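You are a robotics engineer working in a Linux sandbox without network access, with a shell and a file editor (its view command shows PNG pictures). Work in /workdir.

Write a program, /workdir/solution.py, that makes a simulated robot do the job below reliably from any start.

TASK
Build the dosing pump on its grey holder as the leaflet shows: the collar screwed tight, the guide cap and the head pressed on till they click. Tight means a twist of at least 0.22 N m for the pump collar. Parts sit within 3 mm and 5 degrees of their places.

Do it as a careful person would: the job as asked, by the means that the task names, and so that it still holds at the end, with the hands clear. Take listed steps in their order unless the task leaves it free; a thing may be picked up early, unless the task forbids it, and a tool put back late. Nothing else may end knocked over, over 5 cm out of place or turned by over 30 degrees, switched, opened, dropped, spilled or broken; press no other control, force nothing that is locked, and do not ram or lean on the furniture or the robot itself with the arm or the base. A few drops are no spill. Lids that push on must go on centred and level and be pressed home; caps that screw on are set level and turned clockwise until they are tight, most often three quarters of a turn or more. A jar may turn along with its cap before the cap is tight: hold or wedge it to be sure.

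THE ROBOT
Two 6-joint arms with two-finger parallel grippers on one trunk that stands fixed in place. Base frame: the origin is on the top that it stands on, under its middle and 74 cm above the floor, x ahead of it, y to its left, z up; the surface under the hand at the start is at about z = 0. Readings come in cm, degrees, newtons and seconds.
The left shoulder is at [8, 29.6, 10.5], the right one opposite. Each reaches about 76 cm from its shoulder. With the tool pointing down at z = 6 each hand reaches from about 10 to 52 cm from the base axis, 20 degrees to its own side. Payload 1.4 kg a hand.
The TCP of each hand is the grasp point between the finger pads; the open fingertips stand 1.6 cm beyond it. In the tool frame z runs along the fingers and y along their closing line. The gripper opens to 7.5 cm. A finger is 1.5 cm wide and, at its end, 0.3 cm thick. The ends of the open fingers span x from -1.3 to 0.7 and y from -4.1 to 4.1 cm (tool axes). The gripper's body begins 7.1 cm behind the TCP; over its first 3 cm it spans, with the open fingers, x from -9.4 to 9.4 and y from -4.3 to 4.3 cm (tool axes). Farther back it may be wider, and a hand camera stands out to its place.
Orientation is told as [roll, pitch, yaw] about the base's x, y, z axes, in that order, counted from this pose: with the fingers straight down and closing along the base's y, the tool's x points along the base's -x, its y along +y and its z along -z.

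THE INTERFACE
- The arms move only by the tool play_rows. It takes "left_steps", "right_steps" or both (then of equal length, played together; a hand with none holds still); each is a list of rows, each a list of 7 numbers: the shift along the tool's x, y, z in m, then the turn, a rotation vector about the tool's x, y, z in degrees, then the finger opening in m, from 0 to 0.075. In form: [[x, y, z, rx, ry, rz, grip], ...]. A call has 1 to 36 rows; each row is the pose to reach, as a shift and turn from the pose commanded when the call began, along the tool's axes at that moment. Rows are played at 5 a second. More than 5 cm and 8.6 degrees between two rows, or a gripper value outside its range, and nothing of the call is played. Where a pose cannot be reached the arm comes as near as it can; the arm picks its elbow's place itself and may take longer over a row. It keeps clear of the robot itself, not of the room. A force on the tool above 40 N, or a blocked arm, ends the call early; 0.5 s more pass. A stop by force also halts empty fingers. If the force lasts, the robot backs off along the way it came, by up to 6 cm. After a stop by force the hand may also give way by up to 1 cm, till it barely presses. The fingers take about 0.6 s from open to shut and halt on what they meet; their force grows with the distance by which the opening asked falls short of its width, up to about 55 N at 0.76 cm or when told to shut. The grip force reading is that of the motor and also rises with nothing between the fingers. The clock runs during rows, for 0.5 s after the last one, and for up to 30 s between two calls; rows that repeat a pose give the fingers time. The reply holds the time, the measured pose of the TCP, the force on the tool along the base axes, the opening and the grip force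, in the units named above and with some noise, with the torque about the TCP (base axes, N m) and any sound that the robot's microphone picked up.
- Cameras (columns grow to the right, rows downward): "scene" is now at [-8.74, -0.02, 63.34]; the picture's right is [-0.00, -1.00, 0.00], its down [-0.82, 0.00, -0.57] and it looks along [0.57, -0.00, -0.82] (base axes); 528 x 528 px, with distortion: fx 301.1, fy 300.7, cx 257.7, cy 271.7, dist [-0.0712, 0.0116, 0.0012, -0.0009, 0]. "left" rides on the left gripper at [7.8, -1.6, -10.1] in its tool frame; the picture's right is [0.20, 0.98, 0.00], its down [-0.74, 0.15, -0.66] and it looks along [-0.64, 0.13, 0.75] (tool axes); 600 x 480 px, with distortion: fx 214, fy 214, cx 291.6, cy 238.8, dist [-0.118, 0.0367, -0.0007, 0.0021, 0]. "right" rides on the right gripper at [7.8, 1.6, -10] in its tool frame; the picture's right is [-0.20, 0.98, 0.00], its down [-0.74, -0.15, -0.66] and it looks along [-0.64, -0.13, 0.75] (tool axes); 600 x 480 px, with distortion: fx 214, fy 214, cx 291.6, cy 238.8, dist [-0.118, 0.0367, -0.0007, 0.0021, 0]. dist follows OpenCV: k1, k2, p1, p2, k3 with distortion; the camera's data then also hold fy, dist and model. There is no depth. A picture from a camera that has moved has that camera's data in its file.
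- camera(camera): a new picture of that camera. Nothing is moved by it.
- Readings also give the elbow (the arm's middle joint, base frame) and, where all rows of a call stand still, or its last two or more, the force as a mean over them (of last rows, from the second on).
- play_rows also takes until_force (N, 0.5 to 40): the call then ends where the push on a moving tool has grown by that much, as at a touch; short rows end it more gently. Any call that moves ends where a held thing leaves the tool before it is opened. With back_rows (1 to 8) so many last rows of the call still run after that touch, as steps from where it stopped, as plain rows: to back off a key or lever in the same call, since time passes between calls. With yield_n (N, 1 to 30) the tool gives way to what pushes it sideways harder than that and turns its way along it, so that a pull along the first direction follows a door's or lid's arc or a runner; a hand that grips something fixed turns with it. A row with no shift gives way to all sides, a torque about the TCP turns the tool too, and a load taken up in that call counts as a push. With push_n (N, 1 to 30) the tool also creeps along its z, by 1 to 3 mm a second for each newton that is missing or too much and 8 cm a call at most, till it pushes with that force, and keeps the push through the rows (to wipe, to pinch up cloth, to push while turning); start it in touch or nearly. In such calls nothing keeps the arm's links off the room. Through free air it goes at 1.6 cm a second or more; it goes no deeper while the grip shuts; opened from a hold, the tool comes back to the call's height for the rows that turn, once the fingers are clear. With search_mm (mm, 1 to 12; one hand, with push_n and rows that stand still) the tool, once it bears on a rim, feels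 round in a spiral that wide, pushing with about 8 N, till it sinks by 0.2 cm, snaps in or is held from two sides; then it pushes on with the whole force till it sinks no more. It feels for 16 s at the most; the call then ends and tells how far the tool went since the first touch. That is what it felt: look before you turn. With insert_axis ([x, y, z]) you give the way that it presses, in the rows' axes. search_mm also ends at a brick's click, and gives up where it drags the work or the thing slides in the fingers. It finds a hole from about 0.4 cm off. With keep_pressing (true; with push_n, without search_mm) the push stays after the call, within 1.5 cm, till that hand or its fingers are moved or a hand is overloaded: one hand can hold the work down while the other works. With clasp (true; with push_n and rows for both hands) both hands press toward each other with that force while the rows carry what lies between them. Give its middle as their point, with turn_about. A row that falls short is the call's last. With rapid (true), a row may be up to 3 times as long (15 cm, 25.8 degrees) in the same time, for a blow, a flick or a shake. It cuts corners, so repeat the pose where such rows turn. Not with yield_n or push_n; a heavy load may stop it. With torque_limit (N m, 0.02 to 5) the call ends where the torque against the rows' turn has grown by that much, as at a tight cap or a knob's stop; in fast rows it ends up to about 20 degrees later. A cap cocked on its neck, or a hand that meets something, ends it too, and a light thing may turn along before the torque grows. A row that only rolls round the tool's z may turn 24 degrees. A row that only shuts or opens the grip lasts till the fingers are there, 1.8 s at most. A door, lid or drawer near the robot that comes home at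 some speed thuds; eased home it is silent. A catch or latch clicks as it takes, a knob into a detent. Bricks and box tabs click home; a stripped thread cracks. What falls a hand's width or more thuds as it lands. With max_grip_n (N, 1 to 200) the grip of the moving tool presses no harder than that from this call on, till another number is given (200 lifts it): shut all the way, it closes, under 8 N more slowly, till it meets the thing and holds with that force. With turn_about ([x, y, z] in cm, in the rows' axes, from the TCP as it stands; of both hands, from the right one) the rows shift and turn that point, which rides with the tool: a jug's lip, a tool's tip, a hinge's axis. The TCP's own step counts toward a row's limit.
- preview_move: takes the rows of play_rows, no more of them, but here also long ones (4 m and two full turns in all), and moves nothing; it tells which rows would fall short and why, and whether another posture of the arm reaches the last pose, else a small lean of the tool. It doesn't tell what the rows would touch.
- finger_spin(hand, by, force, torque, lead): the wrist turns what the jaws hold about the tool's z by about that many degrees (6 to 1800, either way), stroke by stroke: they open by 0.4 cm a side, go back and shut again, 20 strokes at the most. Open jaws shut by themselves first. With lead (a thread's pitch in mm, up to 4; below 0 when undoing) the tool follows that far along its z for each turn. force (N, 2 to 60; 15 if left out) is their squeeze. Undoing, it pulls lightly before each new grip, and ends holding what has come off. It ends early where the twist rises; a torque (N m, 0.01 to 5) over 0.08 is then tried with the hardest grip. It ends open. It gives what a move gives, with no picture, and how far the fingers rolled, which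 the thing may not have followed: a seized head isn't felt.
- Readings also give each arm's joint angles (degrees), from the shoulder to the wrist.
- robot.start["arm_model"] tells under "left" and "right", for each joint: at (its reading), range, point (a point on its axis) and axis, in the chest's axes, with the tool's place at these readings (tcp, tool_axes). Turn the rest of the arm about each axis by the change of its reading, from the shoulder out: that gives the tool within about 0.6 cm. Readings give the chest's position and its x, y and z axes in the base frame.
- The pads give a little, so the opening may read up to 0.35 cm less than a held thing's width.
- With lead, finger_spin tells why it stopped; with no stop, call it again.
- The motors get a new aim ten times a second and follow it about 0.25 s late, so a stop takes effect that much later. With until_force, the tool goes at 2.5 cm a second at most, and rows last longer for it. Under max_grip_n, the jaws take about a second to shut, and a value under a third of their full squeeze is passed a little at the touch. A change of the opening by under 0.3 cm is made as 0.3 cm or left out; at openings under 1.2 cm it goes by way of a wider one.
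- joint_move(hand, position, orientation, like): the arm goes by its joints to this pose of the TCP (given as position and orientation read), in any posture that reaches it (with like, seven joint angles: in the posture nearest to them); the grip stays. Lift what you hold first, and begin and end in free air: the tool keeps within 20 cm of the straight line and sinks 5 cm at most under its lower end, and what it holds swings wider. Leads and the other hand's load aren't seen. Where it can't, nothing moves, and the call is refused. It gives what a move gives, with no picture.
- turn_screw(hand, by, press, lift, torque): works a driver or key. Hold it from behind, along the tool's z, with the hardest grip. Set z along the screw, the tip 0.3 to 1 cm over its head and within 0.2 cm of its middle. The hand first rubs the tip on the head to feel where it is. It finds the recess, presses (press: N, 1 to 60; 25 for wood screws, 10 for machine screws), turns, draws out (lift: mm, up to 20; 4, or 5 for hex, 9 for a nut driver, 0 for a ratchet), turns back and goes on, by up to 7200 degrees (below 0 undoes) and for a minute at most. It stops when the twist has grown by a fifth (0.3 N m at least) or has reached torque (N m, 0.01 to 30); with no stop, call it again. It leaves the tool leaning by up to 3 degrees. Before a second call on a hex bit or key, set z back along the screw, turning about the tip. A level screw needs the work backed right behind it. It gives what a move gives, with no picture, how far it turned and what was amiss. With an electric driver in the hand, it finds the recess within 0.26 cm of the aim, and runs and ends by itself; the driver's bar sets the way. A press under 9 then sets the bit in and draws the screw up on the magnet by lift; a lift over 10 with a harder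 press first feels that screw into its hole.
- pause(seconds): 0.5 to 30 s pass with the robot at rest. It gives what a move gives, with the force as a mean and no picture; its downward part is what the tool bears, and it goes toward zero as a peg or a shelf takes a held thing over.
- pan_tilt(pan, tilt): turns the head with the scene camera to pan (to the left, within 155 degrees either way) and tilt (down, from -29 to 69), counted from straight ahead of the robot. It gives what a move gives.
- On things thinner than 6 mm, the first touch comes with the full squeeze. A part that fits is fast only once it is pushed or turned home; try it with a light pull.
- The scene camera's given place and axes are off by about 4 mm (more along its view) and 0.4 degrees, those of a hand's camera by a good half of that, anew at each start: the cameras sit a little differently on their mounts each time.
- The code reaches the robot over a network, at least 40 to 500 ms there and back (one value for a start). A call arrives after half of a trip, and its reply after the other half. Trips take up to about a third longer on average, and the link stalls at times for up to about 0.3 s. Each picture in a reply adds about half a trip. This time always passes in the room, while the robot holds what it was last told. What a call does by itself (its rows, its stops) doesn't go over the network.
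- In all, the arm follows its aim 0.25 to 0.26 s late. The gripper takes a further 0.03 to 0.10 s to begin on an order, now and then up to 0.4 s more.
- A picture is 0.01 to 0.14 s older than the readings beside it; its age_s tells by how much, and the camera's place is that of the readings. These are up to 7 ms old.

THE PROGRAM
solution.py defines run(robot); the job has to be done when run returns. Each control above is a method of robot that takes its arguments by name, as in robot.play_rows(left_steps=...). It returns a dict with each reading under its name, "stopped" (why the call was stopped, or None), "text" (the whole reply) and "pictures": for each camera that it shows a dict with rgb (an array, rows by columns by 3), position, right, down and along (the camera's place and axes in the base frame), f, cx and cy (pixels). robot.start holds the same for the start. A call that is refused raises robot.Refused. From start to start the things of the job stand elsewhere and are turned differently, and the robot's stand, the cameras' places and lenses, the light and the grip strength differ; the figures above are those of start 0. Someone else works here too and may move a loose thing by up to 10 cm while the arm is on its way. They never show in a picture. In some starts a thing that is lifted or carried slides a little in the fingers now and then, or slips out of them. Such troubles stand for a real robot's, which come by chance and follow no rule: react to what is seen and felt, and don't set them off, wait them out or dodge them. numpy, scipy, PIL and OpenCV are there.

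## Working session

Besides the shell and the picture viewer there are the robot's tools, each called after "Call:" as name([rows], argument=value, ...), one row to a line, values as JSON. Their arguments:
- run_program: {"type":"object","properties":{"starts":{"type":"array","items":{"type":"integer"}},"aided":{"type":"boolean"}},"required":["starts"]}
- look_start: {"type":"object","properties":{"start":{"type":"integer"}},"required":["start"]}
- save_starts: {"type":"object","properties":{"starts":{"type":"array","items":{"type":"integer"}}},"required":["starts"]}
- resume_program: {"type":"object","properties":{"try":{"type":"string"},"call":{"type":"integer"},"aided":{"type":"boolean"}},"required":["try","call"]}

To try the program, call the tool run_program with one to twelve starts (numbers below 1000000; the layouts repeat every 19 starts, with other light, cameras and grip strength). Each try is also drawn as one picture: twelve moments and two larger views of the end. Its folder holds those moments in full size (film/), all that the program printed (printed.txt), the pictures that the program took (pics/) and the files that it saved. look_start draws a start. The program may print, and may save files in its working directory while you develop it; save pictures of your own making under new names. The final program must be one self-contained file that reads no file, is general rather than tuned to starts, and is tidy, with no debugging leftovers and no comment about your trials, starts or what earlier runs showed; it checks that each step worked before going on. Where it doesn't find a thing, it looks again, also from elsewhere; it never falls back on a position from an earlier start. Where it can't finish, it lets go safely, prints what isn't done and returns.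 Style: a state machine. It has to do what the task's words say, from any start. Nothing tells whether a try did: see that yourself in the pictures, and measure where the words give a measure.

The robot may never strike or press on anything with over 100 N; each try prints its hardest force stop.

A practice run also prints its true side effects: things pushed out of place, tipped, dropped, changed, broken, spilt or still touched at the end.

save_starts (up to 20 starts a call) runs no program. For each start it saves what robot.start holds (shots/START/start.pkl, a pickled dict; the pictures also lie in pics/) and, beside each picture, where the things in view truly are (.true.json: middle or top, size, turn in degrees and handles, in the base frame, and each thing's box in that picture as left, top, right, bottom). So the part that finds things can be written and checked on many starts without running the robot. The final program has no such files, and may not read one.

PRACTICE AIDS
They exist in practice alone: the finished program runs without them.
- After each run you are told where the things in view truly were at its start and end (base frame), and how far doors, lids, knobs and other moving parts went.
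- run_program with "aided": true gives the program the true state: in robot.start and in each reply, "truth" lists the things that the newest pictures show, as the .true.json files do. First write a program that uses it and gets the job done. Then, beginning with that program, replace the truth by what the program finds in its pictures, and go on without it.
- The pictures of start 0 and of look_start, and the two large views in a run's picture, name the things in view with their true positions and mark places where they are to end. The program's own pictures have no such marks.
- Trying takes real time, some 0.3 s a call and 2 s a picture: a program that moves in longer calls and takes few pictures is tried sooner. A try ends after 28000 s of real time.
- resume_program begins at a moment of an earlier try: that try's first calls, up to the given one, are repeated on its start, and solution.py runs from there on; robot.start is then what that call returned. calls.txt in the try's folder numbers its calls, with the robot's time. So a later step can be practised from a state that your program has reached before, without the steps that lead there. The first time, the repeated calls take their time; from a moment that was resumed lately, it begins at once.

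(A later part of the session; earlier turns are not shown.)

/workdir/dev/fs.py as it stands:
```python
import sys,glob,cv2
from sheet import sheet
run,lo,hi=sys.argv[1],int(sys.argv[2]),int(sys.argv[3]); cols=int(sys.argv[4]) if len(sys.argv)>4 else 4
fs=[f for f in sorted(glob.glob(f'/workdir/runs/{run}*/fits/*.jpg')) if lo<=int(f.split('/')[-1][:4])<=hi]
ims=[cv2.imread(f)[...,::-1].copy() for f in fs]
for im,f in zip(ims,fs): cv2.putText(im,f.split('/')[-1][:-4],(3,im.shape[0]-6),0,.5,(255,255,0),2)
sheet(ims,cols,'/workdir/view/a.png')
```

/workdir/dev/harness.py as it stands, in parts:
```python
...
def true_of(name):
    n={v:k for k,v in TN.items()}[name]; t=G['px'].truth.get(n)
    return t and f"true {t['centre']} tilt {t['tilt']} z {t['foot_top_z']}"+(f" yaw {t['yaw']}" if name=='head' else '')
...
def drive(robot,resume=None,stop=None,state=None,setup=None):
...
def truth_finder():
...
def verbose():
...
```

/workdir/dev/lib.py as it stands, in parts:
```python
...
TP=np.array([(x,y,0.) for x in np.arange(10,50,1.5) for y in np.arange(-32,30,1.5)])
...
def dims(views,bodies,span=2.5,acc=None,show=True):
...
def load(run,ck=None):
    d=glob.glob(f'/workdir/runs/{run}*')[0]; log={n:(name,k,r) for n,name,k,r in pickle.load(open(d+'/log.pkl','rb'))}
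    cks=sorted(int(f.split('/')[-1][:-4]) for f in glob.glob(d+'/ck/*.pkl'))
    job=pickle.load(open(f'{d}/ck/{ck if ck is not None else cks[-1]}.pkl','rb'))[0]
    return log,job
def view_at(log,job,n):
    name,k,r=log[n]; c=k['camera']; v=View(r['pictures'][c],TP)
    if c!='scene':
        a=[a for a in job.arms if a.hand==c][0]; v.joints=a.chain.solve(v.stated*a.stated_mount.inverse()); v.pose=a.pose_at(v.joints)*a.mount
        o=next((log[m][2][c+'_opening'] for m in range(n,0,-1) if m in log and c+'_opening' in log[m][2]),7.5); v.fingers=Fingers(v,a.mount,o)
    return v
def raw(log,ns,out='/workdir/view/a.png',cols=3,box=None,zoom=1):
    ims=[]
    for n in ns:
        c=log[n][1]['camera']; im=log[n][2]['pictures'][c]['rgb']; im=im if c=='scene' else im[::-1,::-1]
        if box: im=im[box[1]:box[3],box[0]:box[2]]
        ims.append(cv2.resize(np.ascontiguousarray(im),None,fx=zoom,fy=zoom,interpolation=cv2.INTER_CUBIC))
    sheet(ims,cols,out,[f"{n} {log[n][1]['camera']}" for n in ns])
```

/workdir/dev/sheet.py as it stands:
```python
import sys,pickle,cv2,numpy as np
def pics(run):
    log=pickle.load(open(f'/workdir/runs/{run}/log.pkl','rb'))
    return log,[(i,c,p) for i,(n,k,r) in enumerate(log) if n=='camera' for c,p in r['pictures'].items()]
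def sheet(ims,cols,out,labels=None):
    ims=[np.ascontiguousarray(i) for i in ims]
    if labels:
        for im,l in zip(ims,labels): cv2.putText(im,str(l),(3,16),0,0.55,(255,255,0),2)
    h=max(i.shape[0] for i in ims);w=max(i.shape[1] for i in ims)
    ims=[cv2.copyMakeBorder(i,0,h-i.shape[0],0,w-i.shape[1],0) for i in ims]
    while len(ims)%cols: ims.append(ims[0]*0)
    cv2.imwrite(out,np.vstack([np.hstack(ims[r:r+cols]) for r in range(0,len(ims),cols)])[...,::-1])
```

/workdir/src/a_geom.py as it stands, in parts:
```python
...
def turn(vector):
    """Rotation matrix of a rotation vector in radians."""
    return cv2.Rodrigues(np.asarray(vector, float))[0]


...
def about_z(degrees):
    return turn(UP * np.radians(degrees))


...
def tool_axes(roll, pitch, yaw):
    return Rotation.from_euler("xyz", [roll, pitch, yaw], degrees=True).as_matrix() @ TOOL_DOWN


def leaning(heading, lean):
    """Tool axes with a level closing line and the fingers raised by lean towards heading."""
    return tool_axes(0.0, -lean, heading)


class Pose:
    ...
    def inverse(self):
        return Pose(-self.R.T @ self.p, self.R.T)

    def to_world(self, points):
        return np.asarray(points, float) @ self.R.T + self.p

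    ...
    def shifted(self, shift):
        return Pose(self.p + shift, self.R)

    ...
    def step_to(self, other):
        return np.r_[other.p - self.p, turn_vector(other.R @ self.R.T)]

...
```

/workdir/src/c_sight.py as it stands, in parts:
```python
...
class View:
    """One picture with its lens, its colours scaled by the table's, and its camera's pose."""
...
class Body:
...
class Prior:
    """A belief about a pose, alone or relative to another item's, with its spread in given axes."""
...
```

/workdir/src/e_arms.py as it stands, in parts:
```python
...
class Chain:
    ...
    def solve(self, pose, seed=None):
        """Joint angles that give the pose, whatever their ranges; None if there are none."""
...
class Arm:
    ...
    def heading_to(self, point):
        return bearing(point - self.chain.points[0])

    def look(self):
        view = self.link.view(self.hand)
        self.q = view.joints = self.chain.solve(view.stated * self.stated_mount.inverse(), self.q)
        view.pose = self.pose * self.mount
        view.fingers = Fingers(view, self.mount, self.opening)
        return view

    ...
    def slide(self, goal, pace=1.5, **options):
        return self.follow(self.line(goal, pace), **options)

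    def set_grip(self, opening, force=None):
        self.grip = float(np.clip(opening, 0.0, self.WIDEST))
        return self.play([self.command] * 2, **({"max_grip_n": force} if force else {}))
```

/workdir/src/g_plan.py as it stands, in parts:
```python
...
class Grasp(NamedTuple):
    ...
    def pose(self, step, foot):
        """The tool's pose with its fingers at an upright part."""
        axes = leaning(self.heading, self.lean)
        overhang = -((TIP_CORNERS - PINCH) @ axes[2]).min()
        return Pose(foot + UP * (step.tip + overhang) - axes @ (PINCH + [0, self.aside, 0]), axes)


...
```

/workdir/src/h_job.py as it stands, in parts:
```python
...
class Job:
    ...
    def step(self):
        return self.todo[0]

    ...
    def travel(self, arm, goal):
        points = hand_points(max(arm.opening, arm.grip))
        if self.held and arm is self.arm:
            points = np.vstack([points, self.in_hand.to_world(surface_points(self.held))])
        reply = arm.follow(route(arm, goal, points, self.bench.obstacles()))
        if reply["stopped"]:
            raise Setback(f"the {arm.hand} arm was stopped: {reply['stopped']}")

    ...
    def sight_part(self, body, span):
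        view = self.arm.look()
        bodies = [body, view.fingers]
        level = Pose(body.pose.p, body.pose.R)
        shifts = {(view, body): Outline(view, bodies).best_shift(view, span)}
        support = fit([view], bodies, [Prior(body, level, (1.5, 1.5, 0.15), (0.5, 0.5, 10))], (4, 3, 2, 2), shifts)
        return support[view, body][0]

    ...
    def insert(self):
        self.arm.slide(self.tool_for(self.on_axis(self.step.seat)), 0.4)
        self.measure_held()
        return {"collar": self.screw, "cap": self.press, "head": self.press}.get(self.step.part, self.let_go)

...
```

Call:
resume_program(try="010_start4", call=24, aided=true)

```text
start 4: the program ran to its end; ended at 121 s after 52 calls; force stops 0; side effects: none; picture: runs/012_start4/film.png
truly, at the start (base frame, cm): gasket middle [38.7, 12.5, 1.9], turned -90.0 degrees; pump barrel middle [21.9, 5.8, 4.2], turned -36.0 degrees; valve ball middle [42.7, 17.9, 0.8], turned 176.0 degrees; ball cage middle [49.9, 21.1, 0.9], turned 158.0 degrees; pump spring middle [23.1, -0.9, 1.5], turned 117.0 degrees; piston middle [47.1, 3.7, 3.8], turned 70.0 degrees; pump collar middle [36.8, -25.5, 1.1], turned 90.0 degrees; guide cap middle [47.3, -26.0, 1.0], turned 104.0 degrees; pump head middle [37.9, -13.9, 1.5], turned 24.0 degrees; blue dish soap bottle middle [41.0, 35.0, 6.9], turned -83.0 degrees; green screw cap middle [30.5, 36.0, 1.8], turned -90.0 degrees; blue nozzle middle [27.5, 42.0, 0.9], turned -90.0 degrees; yellow nozzle middle [28.5, 48.0, 0.9], turned -90.0 degrees; leaflet middle [62.0, -5.0, 13.3], turned -91.0 degrees; green dust cover middle [27.5, 55.0, 1.3], turned -90.0 degrees; leaflet middle [61.9, 59.0, 13.3], turned -90.0 degrees
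truly, at the end (base frame, cm): gasket middle [32.8, 0.0, 8.2], turned -58.0 degrees; pump barrel middle [22.9, 0.4, 2.2], turned 20.0 degrees; valve ball middle [42.7, 17.9, 0.8], turned 176.0 degrees; ball cage middle [49.9, 21.1, 0.9], turned 158.0 degrees; pump spring middle [20.5, -1.9, 1.5], turned 111.0 degrees; piston middle [47.1, 3.7, 3.8], turned 70.0 degrees; pump collar middle [36.8, -25.5, 1.1], turned 90.0 degrees; guide cap middle [47.3, -26.0, 1.0], turned 104.0 degrees; pump head middle [37.9, -13.9, 1.5], turned 24.0 degrees; green screw cap middle [30.5, 36.0, 1.8], turned -90.0 degrees; blue dish soap bottle middle [41.0, 35.0, 6.9], turned -83.0 degrees; blue nozzle middle [27.5, 42.0, 0.9], turned -90.0 degrees; leaflet middle [62.0, -5.0, 13.3], turned -91.0 degrees; yellow nozzle middle [28.5, 48.0, 0.9], turned -90.0 degrees
aw 39 sup [0.75 0.68] in [ 0.4  -2.11  1.67] o 0.5 F [3.7, -3.2, 2.2] true [32.8, 0.0, 9.7] tilt 1 z [9.5, 10.0]
     slide err [ 0.06  0.1  -0.06]
  held [-0.17 -0.01  8.76] tilt 0.5 yaw 39 sup [0.61 0.62] in [ 0.41 -2.11  1.68] o 0.5 F [2.1, -2.9, 1.2] true [32.9, 0.0, 9.0] tilt 1 z [8.8, 9.3]
     slide err [-0.03 -0.03  0.15]
  held [-0.19 -0.03  8.58] tilt 5.2 yaw 39 sup [0.54 0.55] in [ 0.48 -2.13  1.79] o 0.5 F [-2.2, 2.4, -1.6] true [32.9, 0.0, 9.0] tilt 1 z [8.8, 9.3]
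     slide err [-0.12 -0.13  0.09]
  held [-0.15 -0.1   8.41] tilt 0.7 yaw 39 sup [0.52 0.57] in [ 0.43 -2.11  1.93] o 0.5 F [-3.8, 3.0, -2.6] true [32.9, -0.1, 9.0] tilt 6 z [8.5, 9.5]
     slide err [-0.1   0.04 -0.09]
  held [-0.28  0.14  8.36] tilt 2.4 yaw 40 sup [0.63 0.51] in [ 0.51 -2.06  1.89] o 0.5 F [-3.2, 2.5, -0.7] true [32.7, 0.1, 8.9] tilt 7 z [8.4, 9.4]
     slide err [-0.1  -0.07  0.03]
  held [-0.05  0.03  8.4 ] tilt 2.0 yaw 40 sup [0.57 0.55] in [ 0.41 -2.13  1.94] o 0.5 F [-3.9, 3.8, -1.6] true [33.0, 0.1, 8.9] tilt 8 z [8.4, 9.5]
== 56 t=85.6 cpu=10 insert_gasket
     slide err [ 0.08  0.01 -0.02]
  held [-0.19  0.07  8.1 ] tilt 1.6 yaw 40 sup [0.7  0.59] in [ 0.5  -2.06  1.72] o 0.5 F [2.8, -2.9, 1.9] true [32.8, 0.0, 8.5] tilt 6 z [8.0, 8.9]
== 59 t=88.3 cpu=11 let_go_gasket
  grip (1.7999999999999998,) 1.81 0.1
     slide err [ 0.08 -0.04  0.13]
== 61 t=92.8 cpu=11 check_gasket
== 63 t=92.8 cpu=11 find_barrel
== 66 t=100.6 cpu=11 approach_barrel
  grasp left [-56.72  22.     5.72   0.  ] radial -57
== 67 t=107.0 cpu=14 pick_barrel
  part [21.65  5.71 -0.11] sup 0.74 toolerr [0.08 0.22 4.52] true [21.9, 5.8, 4.2] tilt 0 z [0.0, 8.4]
     slide err [ 0.02 -0.03 -0.14]
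  part [21.63  5.66 -0.21] sup 0.79 toolerr [-0.08  0.1   1.92] true [21.9, 5.8, 4.2] tilt 0 z [0.0, 8.4]
     slide err [0.02 0.04 0.07]
  part [21.68  5.57 -0.27] sup 0.79 toolerr [-0.17  0.2   0.91] true [21.9, 5.8, 4.2] tilt 0 z [0.0, 8.4]
     slide err [-0.    0.01 -0.07]
  part [21.72  5.55 -0.32] sup 0.66 toolerr [-0.15  0.09 -0.18] true [21.9, 5.8, 4.2] tilt 0 z [0.0, 8.4]
  grip (0, 25) 0.02 0.1
     slide err [-0.08  0.18 -0.21]
Traceback (most recent call last):
  File "/workdir/dev/harness.py", line 53, in drive
    nxt=job.advance(getattr(job,name)) if hasattr(job,'advance') else getattr(job,name)()
                                                                      ~~~~~~~~~~~~~~~~~^^
  File "/workdir/src/h_job.py", line 146, in pick
    raise Setback("missed")
lib.Setback: missed
```

```bash
cd /workdir/dev; head -22 ../runs/012_start4/printed.txt; python fs.py 012 36 100 3
```

```text
== 24 t=38.9 cpu=1 approach_gasket
  grasp left [-88.18  22.     1.4   -2.15] radial -26
== 25 t=49.9 cpu=7 pick_gasket
  part [38.3  12.38  1.65] sup 0.97 toolerr [0.47 0.28 4.68] true [38.7, 12.5, 1.9] tilt 0 z [1.7, 2.1]
     slide err [ 0.16  0.17 -0.  ]
  part [38.24 12.32  1.55] sup 0.95 toolerr [0.11 0.38 2.09] true [38.7, 12.5, 1.9] tilt 0 z [1.7, 2.1]
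     slide err [-0.04  0.07 -0.13]
  part [38.23 12.29  1.52] sup 0.94 toolerr [-0.15  0.24  0.71] true [38.7, 12.5, 1.9] tilt 0 z [1.7, 2.1]
     slide err [0.04 0.   0.1 ]
  part [38.23 12.27  1.5 ] sup 0.94 toolerr [-0.07  0.17  0.1 ] true [38.7, 12.5, 1.9] tilt 0 z [1.7, 2.1]
  grip (0, 12) 0.53 13.2
     slide err [-0.13 -0.03 -0.53]
== 34 t=61.4 cpu=7 carry_gasket
== 36 t=68.6 cpu=7 align_gasket
  held [-0.15  0.07 10.01] tilt 2.3 yaw 39 sup [0.76 0.93] in [ 0.38 -2.12  1.68] o 0.5 F [3.4, -3.2, 1.6] true [32.9, 0.1, 10.3] tilt 3 z [9.9, 10.6]
     slide err [-0.1  -0.02 -0.08]
  held [-0.23  0.04  9.45] tilt 0.5 yaw 39 sup [0.75 0.68] in [ 0.4  -2.11  1.67] o 0.5 F [3.7, -3.2, 2.2] true [32.8, 0.0, 9.7] tilt 1 z [9.5, 10.0]
     slide err [ 0.06  0.1  -0.06]
  held [-0.17 -0.01  8.76] tilt 0.5 yaw 39 sup [0.61 0.62] in [ 0.41 -2.11  1.68] o 0.5 F [2.1, -2.9, 1.2] true [32.9, 0.0, 9.0] tilt 1 z [8.8, 9.3]
     slide err [-0.03 -0.03  0.15]
  held [-0.19 -0.03  8.58] tilt 5.2 yaw 39 sup [0.54 0.55] in [ 0.48 -2.13  1.79] o 0.5 F [-2.2, 2.4, -1.6] true [32.9, 0.0, 9.0] tilt 1 z [8.8, 9.3]
     slide err [-0.12 -0.13  0.09]
```

View /workdir/view/a.png

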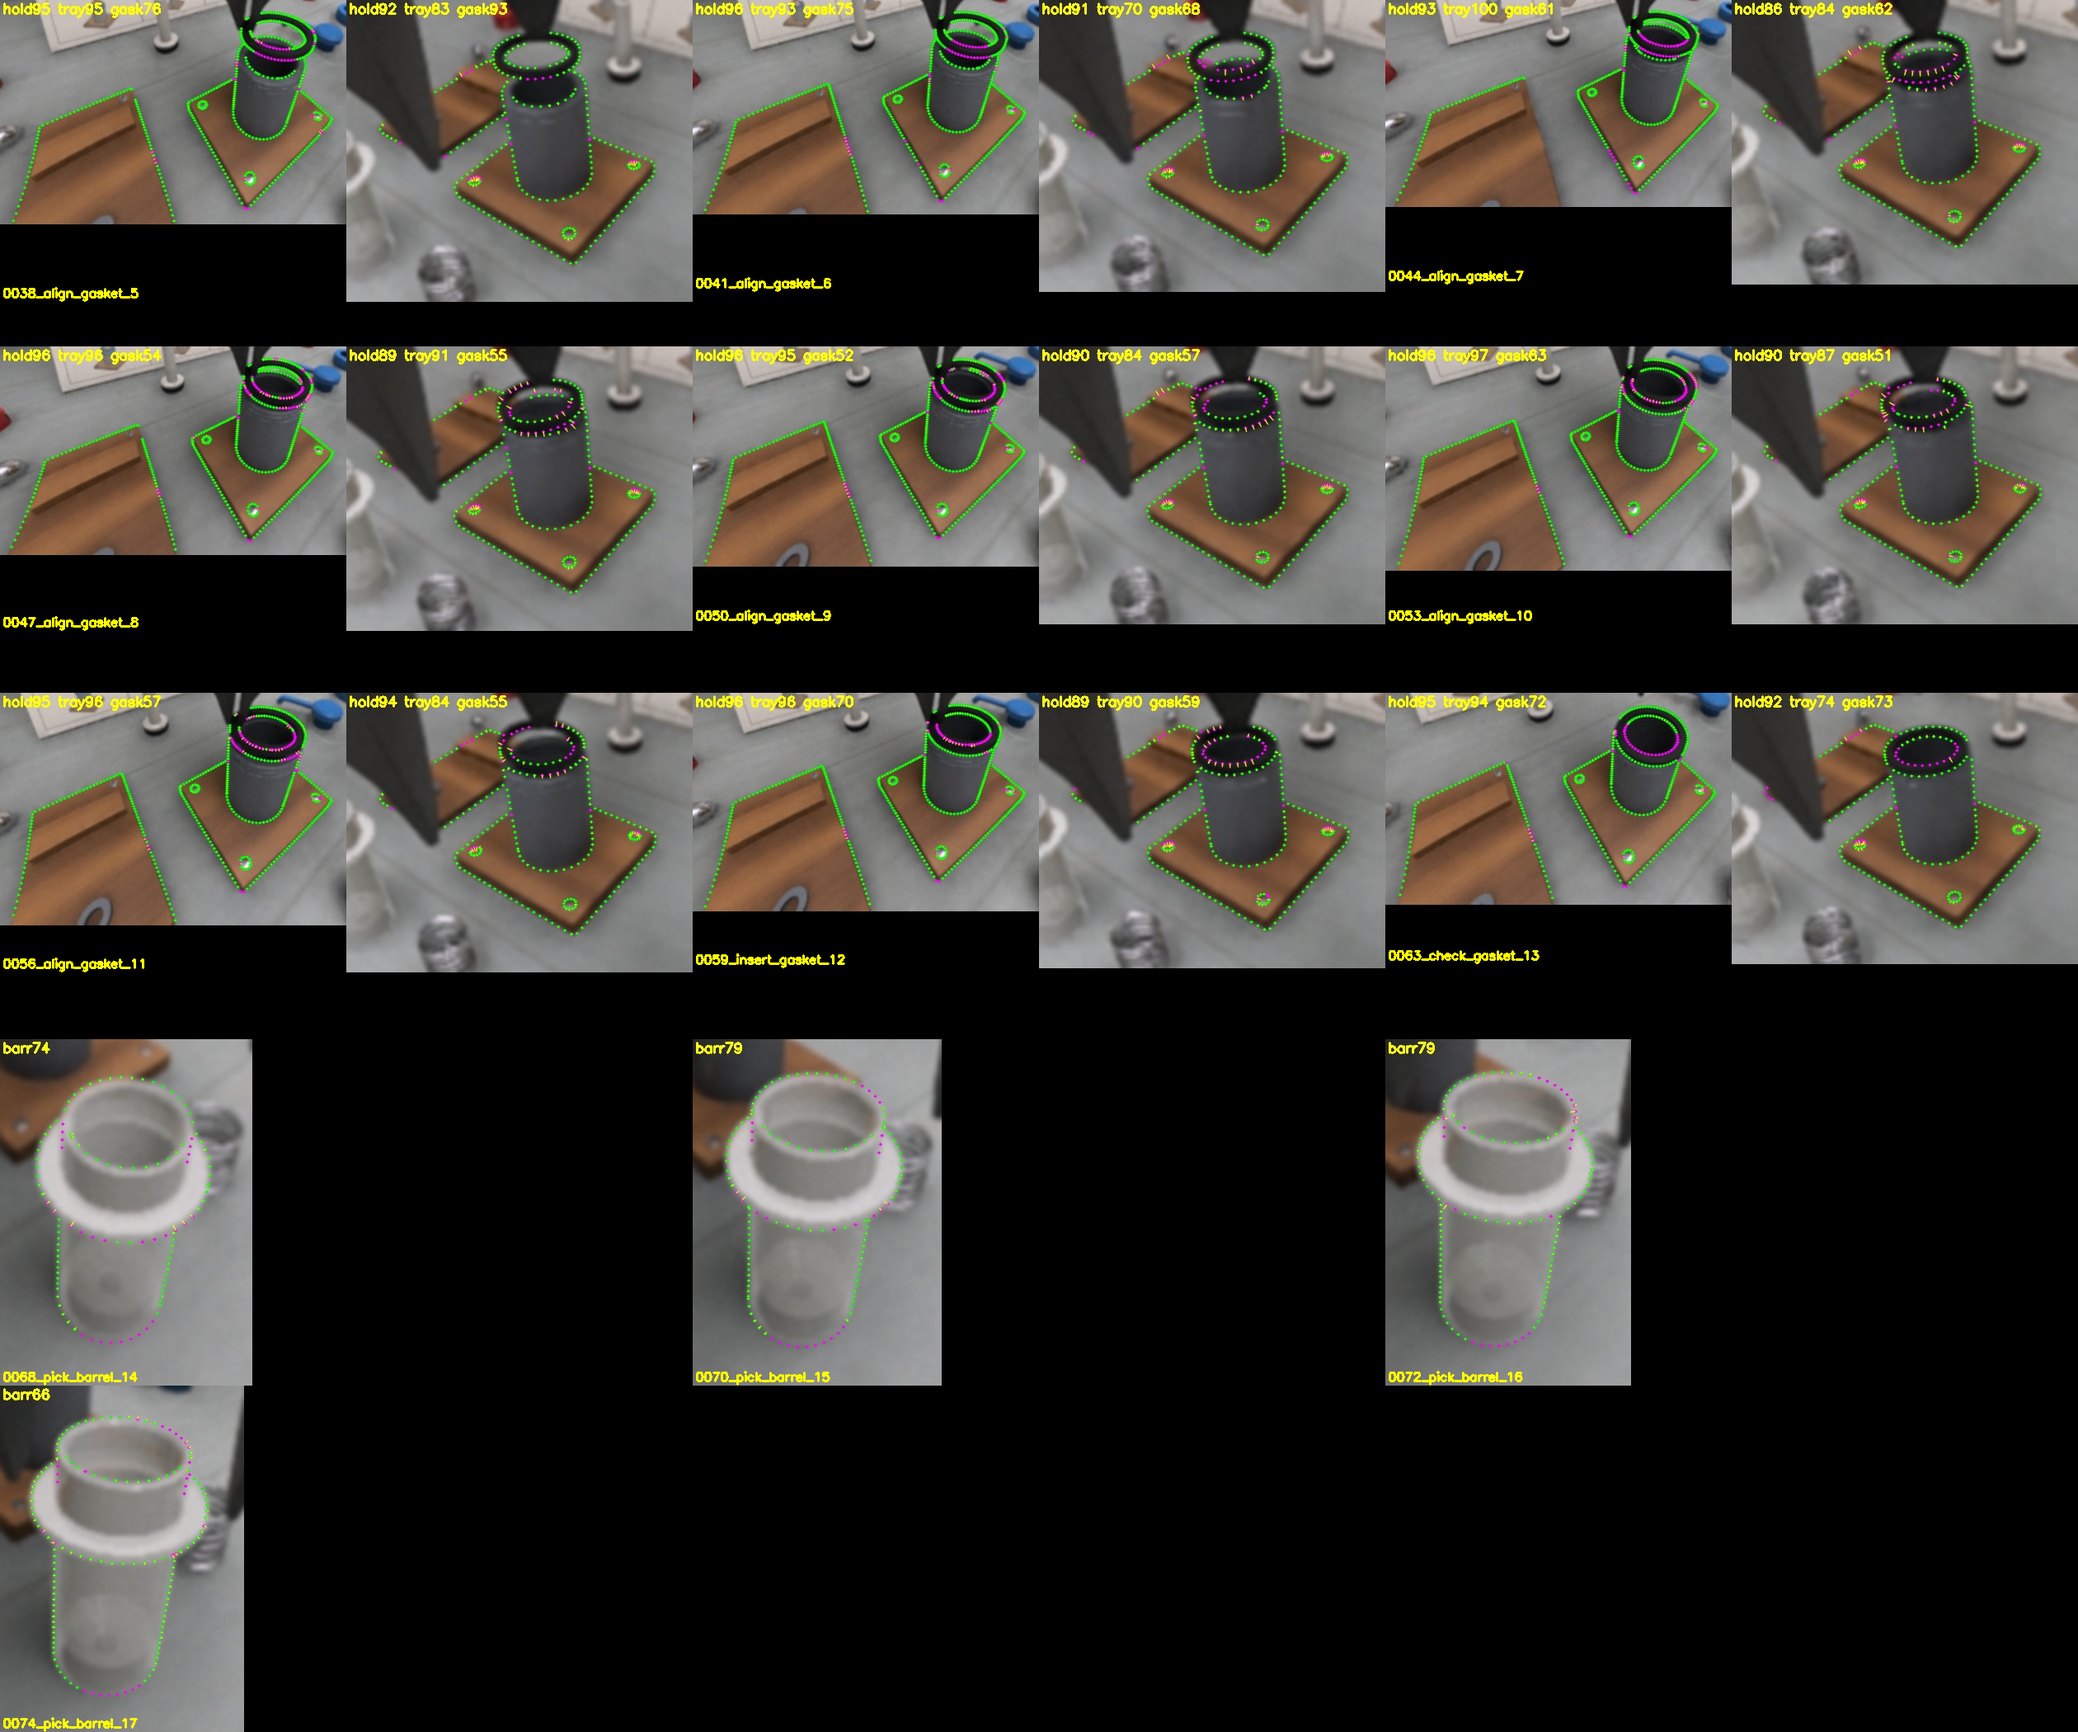

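```bash
cd /workdir; cat > solution.py <<'E'
import sys
sys.path.insert(0,'/workdir/dev')
from harness import *
def run(robot):
    truth_finder(); verbose()
    def pick(self):
        arm, body = self.arm, self.bench.loose[self.step.part]
        w=self.watcher
        spot=body.pose.p+[0,0,12]-about_z(w.heading_to(body.pose.p))@[9,0,0]
        self.travel(w,Pose(spot,leaning(w.heading_to(spot),30)))
        for height, span in ((2.0, 24), (0.8, 8), (0.0, 6)):
            self.sight_part(body, span)
            arm.slide(self.grasp.pose(self.step, body.pose.p).shifted(UP * height), 0.8)
        for o in (5.4,4.9,4.4,3.9,3.5,3.1):
            arm.set_grip(o,25); arm.look(); w.look(); print(true_of('barrel'))
    lib.Job.pick=pick
    drive(robot,('012',67))
E
```

```text
(no output)
```

Call:
resume_program(try="012_start4", call=67, aided=true)

```text
start 4: the program ran to its end; ended at 130 s after 25 calls; force stops 0; side effects: dp barrel is still touched; picture: runs/013_start4/film.png
truly, at the start (base frame, cm): gasket middle [38.7, 12.5, 1.9], turned -90.0 degrees; pump barrel middle [21.9, 5.8, 4.2], turned -36.0 degrees; valve ball middle [42.7, 17.9, 0.8], turned 176.0 degrees; ball cage middle [49.9, 21.1, 0.9], turned 158.0 degrees; pump spring middle [23.1, -0.9, 1.5], turned 117.0 degrees; piston middle [47.1, 3.7, 3.8], turned 70.0 degrees; pump collar middle [36.8, -25.5, 1.1], turned 90.0 degrees; guide cap middle [47.3, -26.0, 1.0], turned 104.0 degrees; pump head middle [37.9, -13.9, 1.5], turned 24.0 degrees; blue dish soap bottle middle [41.0, 35.0, 6.9], turned -83.0 degrees; green screw cap middle [30.5, 36.0, 1.8], turned -90.0 degrees; blue nozzle middle [27.5, 42.0, 0.9], turned -90.0 degrees; yellow nozzle middle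 [28.5, 48.0, 0.9], turned -90.0 degrees; leaflet middle [62.0, -5.0, 13.3], turned -91.0 degrees; green dust cover middle [27.5, 55.0, 1.3], turned -90.0 degrees; leaflet middle [61.9, 59.0, 13.3], turned -90.0 degrees
truly, at the end (base frame, cm): gasket middle [32.8, 0.0, 8.2], turned -58.0 degrees; pump barrel middle [21.8, 5.7, 4.2], turned -36.0 degrees; valve ball middle [42.7, 17.9, 0.8], turned 176.0 degrees; ball cage middle [49.9, 21.1, 0.9], turned 158.0 degrees; pump spring middle [23.1, -0.9, 1.5], turned 117.0 degrees; piston middle [47.1, 3.7, 3.8], turned 70.0 degrees; pump collar middle [36.8, -25.5, 1.1], turned 90.0 degrees; guide cap middle [47.3, -26.0, 1.0], turned 104.0 degrees; pump head middle [37.9, -13.9, 1.5], turned 24.0 degrees; green screw cap middle [30.5, 36.0, 1.8], turned -90.0 degrees; blue dish soap bottle middle [41.0, 35.0, 6.9], turned -83.0 degrees; blue nozzle middle [27.5, 42.0, 0.9], turned -90.0 degrees; leaflet middle [62.0, -5.0, 13.3], turned -91.0 degrees; yellow nozzle middle [28.5, 48.0, 0.9], turned -90.0 degrees
== 67 t=107.0 cpu=1 pick_barrel
   [68 play_rows] None ['right hand out of reach, approached as far as the arm can: row 12 (row 12: the arm would meet the other arm; short by 1.9 cm and 4.0 degrees)']
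  part [21.75  5.59 -0.14] sup 0.80 toolerr [-1.22  2.1   3.81] true [21.9, 5.8, 4.2] tilt 0 z [0.0, 8.4]
     slide err [-0.37  1.11 -0.44]
  part [21.73  5.5  -0.27] sup 0.83 toolerr [-0.44  1.27  1.69] true [21.9, 5.8, 4.2] tilt 0 z [0.0, 8.4]
     slide err [ 0.05  0.12 -0.1 ]
  part [21.67  5.42 -0.34] sup 0.85 toolerr [-0.    0.27  0.73] true [21.9, 5.8, 4.2] tilt 0 z [0.0, 8.4]
     slide err [ 0.17 -0.16  0.17]
  grip (5.4, 25) 5.39 0.0
true [21.9, 5.8, 4.2] tilt 0 z [0.0, 8.4]
  grip (4.9, 25) 4.9 0.0
true [21.9, 5.8, 4.2] tilt 0 z [0.0, 8.4]
  grip (4.4, 25) 4.39 0.1
true [21.9, 5.8, 4.2] tilt 0 z [0.0, 8.4]
  grip (3.9, 25) 3.9 0.0
true [21.9, 5.8, 4.2] tilt 1 z [0.0, 8.5]
   [87 play_rows] stopped in row 2 (left hand): the held thing left the tool; the commanded pose is now the measured one ['stopped in row 2 (left hand): the held thing left the tool; the commanded pose is now the measured one']
  grip (3.5, 25) 3.48 51.3
true [21.8, 5.7, 4.2] tilt 1 z [0.0, 8.4]
  grip (3.1, 25) 3.5 28.7
true [21.8, 5.7, 4.2] tilt 1 z [0.0, 8.4]
```

```bash
cd /workdir/dev; python - <<'E'
from lib import *
log,job=load('013'); ns=[n for n in log if log[n][0]=='camera']; print(ns)
raw(log,[76,85,91,77,86,92],box=[170,130,450,370],zoom=2.2,cols=3)
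E
```

```text
[69, 71, 73, 76, 77, 79, 80, 82, 83, 85, 86, 88, 89, 91, 92]
```

View /workdir/view/a.png

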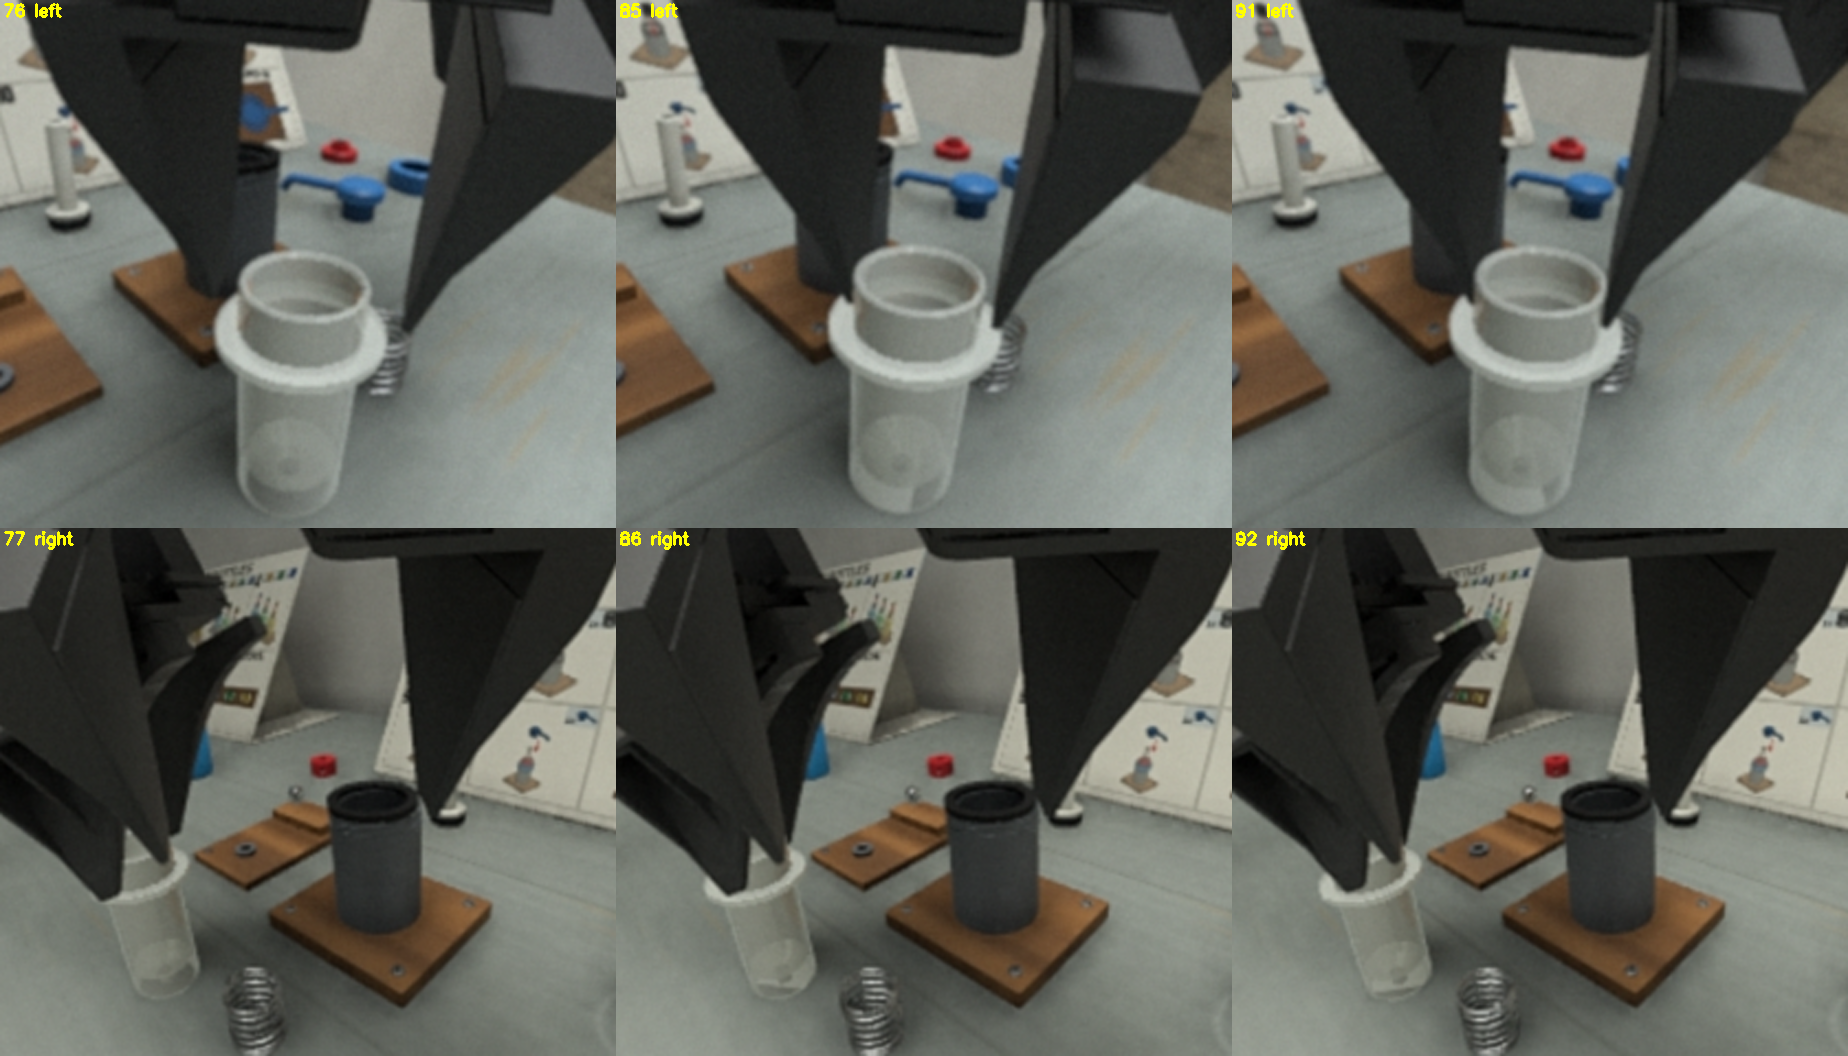

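```bash
cd /workdir/dev; python - <<'E'
from lib import *
log,job=load('013'); acc={}
print('drift',job.arms[0].drift*[1,1,1,57,57,57]); job.arms[0].drift*=0
for ns in ([69],[71],[73],[76],[76,77],[79,80],[82,83]):
    V=[view_at(log,job,n) for n in ns]; a=job.arms[0]; T0=V[0].pose*a.mount.inverse()
    g=Body('barrel',Pose([21.7,5.6,0]))
    bodies=job.bench.fixed+[g]+[v.fingers for v in V]
    fit(V,job.bench.fixed+[v.fingers for v in V],[Prior(v,v.pose,.5,1) for v in V],(8,6,4,3,2,2)); 
    s=fit(V,bodies,[Prior(g,g.pose,(1,1,1),.1)],(8,6,4,3,2,2)); T=V[0].pose*a.mount.inverse()
    print(ns,'tip',T.to_world([.45,0,1.68]),'drift',T0.step_to(T)*[1,1,1,57,57,57],'barrel',g.pose.p,[round(s[v,g][0],2) for v in V],[round(s[v,job.bench.holder][0],2) for v in V])
    if len(ns)>1:
        fit(V,bodies,[Prior(g,Pose(g.pose.p*[1,1,0]),(1,1,.001),.1)],(3,2,2)); dims(V,bodies,acc=acc,show=False)
acc={k:v for k,v in acc.items() if k[0]=='barrel'}; dims([],[],acc=acc)
E
```

```text
drift [ 0.06 -0.17 -0.09  0.27  0.06 -0.2 ]
[69] tip [20.33  8.06 10.78] drift [ 0.04 -0.07 -0.02  0.2  -0.02 -0.11] barrel [21.77  5.65 -0.09] [np.float64(0.79)] [np.float64(0.89)]
[71] tip [21.24  7.02  8.56] drift [ 0.14 -0.14  0.    0.39 -0.09  0.06] barrel [21.74  5.66 -0.06] [np.float64(0.85)] [np.float64(0.85)]
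[73] tip [21.73  5.93  7.58] drift [ 0.22 -0.1   0.05  0.44 -0.14  0.11] barrel [21.74  5.66 -0.07] [np.float64(0.89)] [np.float64(0.83)]
[76] tip [21.81  5.37  6.96] drift [ 0.23 -0.13  0.06  0.37 -0.05  0.18] barrel [21.76  5.65 -0.05] [np.float64(0.92)] [np.float64(0.84)]
[76, 77] tip [21.81  5.37  6.96] drift [ 0.23 -0.13  0.06  0.37 -0.05  0.18] barrel [21.73  5.69 -0.02] [np.float64(0.88), np.float64(0.77)] [np.float64(0.85), np.float64(0.96)]
[79, 80] tip [21.77  5.28  6.94] drift [ 0.24 -0.14  0.04  0.37 -0.06  0.17] barrel [21.73  5.7  -0.03] [np.float64(0.86), np.float64(0.86)] [np.float64(0.84), np.float64(0.96)]
[82, 83] tip [21.75  5.29  6.79] drift [ 0.26 -0.14  0.01  0.38 -0.04  0.16] barrel [21.73  5.7  -0.03] [np.float64(0.85), np.float64(0.86)] [np.float64(0.85), np.float64(0.94)]
barrel 0 circ 1.63 8.36 98 dr,dz [-0.04 -0.05] sd [0.05 0.04]
barrel 0 circ 1.65 0.0 27 dr,dz [ 0.04 -0.05] sd [0.13 0.13]
barrel 0 circ 1.76 8.36 130 dr,dz [ 0.02 -0.05] sd [0.01 0.02]
barrel 0 circ 1.8 0.2 133 dr,dz [-0.02  0.13] sd [0.02 0.06]
barrel 0 circ 2.45 6.52 236 dr,dz [-0.02 -0.01] sd [0.01 0.02]
barrel 0 circ 2.45 6.85 106 dr,dz [-0.01 -0.  ] sd [0.02 0.03]
barrel 0 side 1.76 -1 25 dr,dz [ 0.02 -0.  ] sd [0.02 0.18]
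barrel 0 side 1.8 -1 374 dr,dz [ 0.01 -0.  ] sd [0.01 0.18]
barrel 0 side 2.45 -1 22 dr,dz [-0.01  0.  ] sd [0.02 0.18]
```

```bash
cd /workdir/dev; cat > lag.py <<'E'
from lib import *
def lagdata(run,hand):
    log,job=load(run); a=[x for x in job.arms if x.hand==hand][0]
    d=glob.glob(f'/workdir/runs/{run}*')[0]; n0=min(log)-1; j0=pickle.load(open(f'{d}/ck/{n0}.pkl','rb'))[0]; a0=[x for x in j0.arms if x.hand==hand][0]
    cmd=a0.command; q=a0.q; out=[]
    for n,(name,k,r) in log.items():
        if name=='camera' and k['camera']==hand and out:
            v=View(r['pictures'][hand],TP); q=a.chain.solve(v.stated*a.stated_mount.inverse(),q); out[-1]['pic']=q
        if name!='play_rows' or hand+'_steps' not in k: continue
        row=k[hand+'_steps'][-1]; new=cmd*Pose(np.array(row[:3])*100,turn(np.radians(row[3:6])))
        P=Pose(r[hand+'_position'],tool_axes(*r[hand+'_orientation'])); q1=a.chain.solve(P,q)
        out.append(dict(n=n,rows=len(k[hand+'_steps']),q0=q,q1=q1,c0=a.chain.solve(cmd,q),c1=a.chain.solve(new,q1)))
        cmd=P if r['stopped'] or 'out of reach' in r['text'] else new; q=q1
    return out
if __name__=='__main__':
    for o in lagdata(sys.argv[1],sys.argv[2]):
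        print(o['n'],'r%2d'%o['rows'],'moved',' '.join('%6.2f'%x for x in o['q1']-o['q0']),'| lag',' '.join('%5.2f'%x for x in o['c1']-o['q1']),'| creep',' '.join('%5.2f'%x for x in o.get('pic',o['q1'])-o['q1']))
E
python lag.py 012 left
```

```text
25 r20 moved  24.08  52.07 -11.57 -20.44 -19.95 -62.15 | lag  0.26  1.16 -1.06 -0.84 -0.67 -0.68 | creep -0.15 -0.13  0.24  0.17 -0.10 -0.16
27 r 7 moved   0.28   0.51   5.49  -6.00  -0.13  -0.00 | lag  0.47  0.96  0.83 -0.88 -0.40  0.73 | creep -0.18 -0.15  0.23  0.15 -0.13 -0.18
29 r 5 moved   0.56   0.84   2.14  -2.95   0.13   0.26 | lag  0.42  0.91  0.68 -0.93  0.35  0.93 | creep -0.17 -0.17  0.21  0.20 -0.10 -0.11
31 r 4 moved   0.25   0.52   0.73  -1.84   0.15   0.49 | lag  0.42  1.00  0.94 -1.09  0.33  0.73 | creep -0.19 -0.19  0.32  0.07 -0.12 -0.10
33 r 2 moved   0.21   0.10  -0.17  -0.48   0.16   0.24 | lag  0.40  1.09  0.79 -0.68  0.29  0.59 | creep  0.00  0.00  0.00  0.00  0.00  0.00
34 r 7 moved   0.10  -1.18  -7.72   9.99  -0.03  -0.02 | lag  0.29 -1.51 -1.01  0.61  0.33  0.60 | creep  0.00  0.00  0.00  0.00  0.00  0.00
35 r15 moved  21.50  -3.67  -4.75  -4.27  18.25  59.56 | lag  0.39 -1.02  0.09 -0.32  0.66  0.75 | creep  0.07 -0.22  0.43 -0.17 -0.02  0.23
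39 r 5 moved   0.33  -1.57   3.48  -3.72   0.65   0.02 | lag  0.22 -1.31  0.80 -1.10  0.36  0.51 | creep  0.03 -0.20  0.51 -0.31 -0.08  0.10
42 r 5 moved  -0.32   0.14   1.28  -1.71   0.02  -0.17 | lag -0.05 -1.25  0.73 -1.02  0.41 -0.45 | creep  0.02 -0.22  0.42 -0.21 -0.08  0.07
45 r 4 moved  -0.08   0.46  -0.50   0.25   0.07  -0.14 | lag -0.23  1.27 -1.17  0.84  0.36 -0.51 | creep  0.04 -0.30  0.45 -0.16 -0.06  0.15
48 r 6 moved  -0.34   5.39  -8.04   7.76  -0.90  -0.33 | lag -0.31  1.12 -0.92  0.60 -0.50 -0.44 | creep  0.01 -0.24  0.37 -0.07 -0.11  0.09
51 r 4 moved  -0.05   0.52  -0.70   0.80   0.26  -0.14 | lag -0.33  1.34 -1.53  1.00  0.39 -0.53 | creep  0.03 -0.29  0.43 -0.16 -0.09  0.13
54 r 5 moved   1.04   1.73  -2.86   2.15   2.24   0.30 | lag  0.23  1.16 -1.10  0.63  0.62  0.62 | creep  0.01 -0.25  0.35 -0.09 -0.11  0.08
57 r 5 moved  -0.35  -1.79   3.70  -3.87  -0.50   0.12 | lag -0.07 -1.27  0.78 -0.93 -0.27  0.42 | creep  0.05 -0.17  0.25  0.00 -0.09  0.06
60 r 2 moved   0.02  -0.01   0.37  -0.65   0.20   0.02 | lag -0.14 -1.08  0.16 -0.28 -0.38  0.34 | creep  0.00  0.00  0.00  0.00  0.00  0.00
61 r 6 moved  -0.09   0.09  -7.20   6.92  -0.15  -0.08 | lag -0.05 -1.17 -0.89  0.66 -0.23  0.42 | creep  0.05 -0.26  0.39 -0.08 -0.01  0.13
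64 r14 moved -46.89 -51.70  21.43  18.42  -0.21   1.89 | lag -0.38 -0.27  0.59  0.95 -0.60  0.31 | creep  0.00  0.00  0.00  0.00  0.00  0.00
67 r14 moved  57.96  23.08   9.81 -23.90   0.53   0.76 | lag  0.21  1.20  0.55 -0.97  0.44  0.47 | creep  0.02 -0.32  0.35 -0.04 -0.10  0.09
69 r 7 moved   0.50   0.57   5.55  -6.12   0.34   0.48 | lag  0.23  0.96  0.52 -0.77  0.33  0.36 | creep  0.03 -0.30  0.33 -0.05 -0.09  0.13
71 r 5 moved  -0.03   0.50   1.98  -2.46   0.10  -0.13 | lag  0.23  1.02  0.80 -1.17  0.30  0.35 | creep  0.08 -0.28  0.30 -0.01 -0.10  0.17
73 r 5 moved   0.01   0.69   1.70  -2.60   0.09  -0.18 | lag  0.14  1.09  0.46 -0.77  0.31 -0.46 | creep  0.05  0.06  0.24 -0.01 -0.07  0.12
75 r 2 moved  -0.07   0.19  -0.13  -0.15   0.07  -0.14 | lag  0.16  0.84  0.35 -0.61  0.31 -0.45 | creep  0.00  0.00  0.00  0.00  0.00  0.00
76 r 7 moved  -0.06  -0.98  -9.03  10.31  -0.02  -0.06 | lag  0.22 -0.50 -1.57  0.91  0.33 -0.39 | creep  0.00  0.00  0.00  0.00  0.00  0.00
```

```bash
cd /workdir/dev; python - <<'E'
from lib import *
for run in('010','012'):
  log,job=load(run)
  for a in job.arms:
    r=None; print(run,a.hand,'stated',a.stated_mount.p)
    for n,(name,k,rep) in log.items():
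        if name!='camera': r=rep
        elif k['camera']==a.hand and r:
            P=Pose(r[a.hand+'_position'],tool_axes(*r[a.hand+'_orientation'])); m=P.inverse()*View(rep['pictures'][a.hand],TP).stated
            print('  ',n,m.p,np.degrees(a.stated_mount.step_to(m)[3:]))
E
```

```text
Traceback (most recent call last):
  File "<stdin>", line 3, in <module>
  File "/workdir/dev/lib.py", line 68, in load
    job=pickle.load(open(f'{d}/ck/{ck if ck is not None else cks[-1]}.pkl','rb'))[0]
        ~~~~~~~~~~~^^^^^^^^^^^^^^^^^^^^^^^^^^^^^^^^^^^^^^^^^^^^^^^^^^^^^^^^^^^^^^
TypeError: Grasp.__new__() missing 1 required positional argument: 'aside'
```

```bash
cd /workdir/dev; python - <<'E' | head -60
from lib import *
for run,ck in(('010',24),('012',None)):
  log,job=load(run,ck)
  for a in job.arms[:1]:
    r=None; print(run,a.hand,'stated',a.stated_mount.p)
    for n,(name,k,rep) in log.items():
        if name!='camera': r=rep
        elif k['camera']==a.hand and r:
            P=Pose(r[a.hand+'_position'],tool_axes(*r[a.hand+'_orientation'])); m=P.inverse()*View(rep['pictures'][a.hand],TP).stated
            print('  ',n,m.p,np.degrees(a.stated_mount.step_to(m)[3:]))
E
```

```text
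010 left stated [  7.77  -1.46 -10.04]
   4 [  7.8   -1.5  -10.02] [0.   0.03 0.01]
   6 [  7.86  -1.5  -10.06] [ 0.07  0.02 -0.11]
   8 [  7.84  -1.46 -10.06] [0.1  0.02 0.02]
   10 [  7.87  -1.53 -10.05] [ 0.09  0.07 -0.1 ]
   12 [  7.9   -1.51 -10.07] [ 0.15  0.01 -0.09]
   26 [  7.92  -1.55 -10.05] [ 0.12  0.01 -0.08]
   28 [  7.87  -1.52 -10.08] [ 0.17  0.04 -0.06]
   30 [  7.91  -1.51 -10.07] [ 0.15 -0.03 -0.07]
   32 [  7.93  -1.55 -10.06] [ 0.13 -0.01 -0.04]
012 left stated [  7.77  -1.46 -10.04]
   26 [  7.9   -1.55 -10.07] [ 0.22  0.02 -0.08]
   28 [  7.91  -1.54 -10.09] [ 0.18 -0.02 -0.06]
   30 [  7.9   -1.56 -10.11] [ 0.19  0.   -0.13]
   32 [  7.92  -1.57 -10.08] [ 0.15 -0.03 -0.14]
   37 [  7.87  -1.53 -10.05] [ 0.09  0.04 -0.07]
   40 [ 7.89 -1.51 -9.98] [ 0.1  -0.01 -0.07]
   43 [  7.88  -1.5  -10.03] [ 0.08 -0.01 -0.06]
   46 [  7.9   -1.53 -10.07] [ 0.07 -0.02 -0.11]
   49 [  7.88  -1.51 -10.07] [ 0.12  0.05 -0.08]
   52 [  7.89  -1.53 -10.06] [ 0.11 -0.02 -0.09]
   55 [  7.87  -1.5  -10.07] [ 0.12 -0.   -0.07]
   58 [  7.86  -1.52 -10.08] [ 0.12  0.07 -0.01]
   62 [  7.88  -1.52 -10.07] [ 0.03  0.05 -0.08]
   68 [  7.91  -1.5  -10.07] [ 0.11 -0.01 -0.07]
   70 [  7.9   -1.51 -10.06] [ 0.11 -0.03 -0.1 ]
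   72 [  7.9   -1.53 -10.07] [ 0.13  0.01 -0.1 ]
   74 [ 7.88 -1.51 -9.99] [ 0.09  0.29 -0.07]
```

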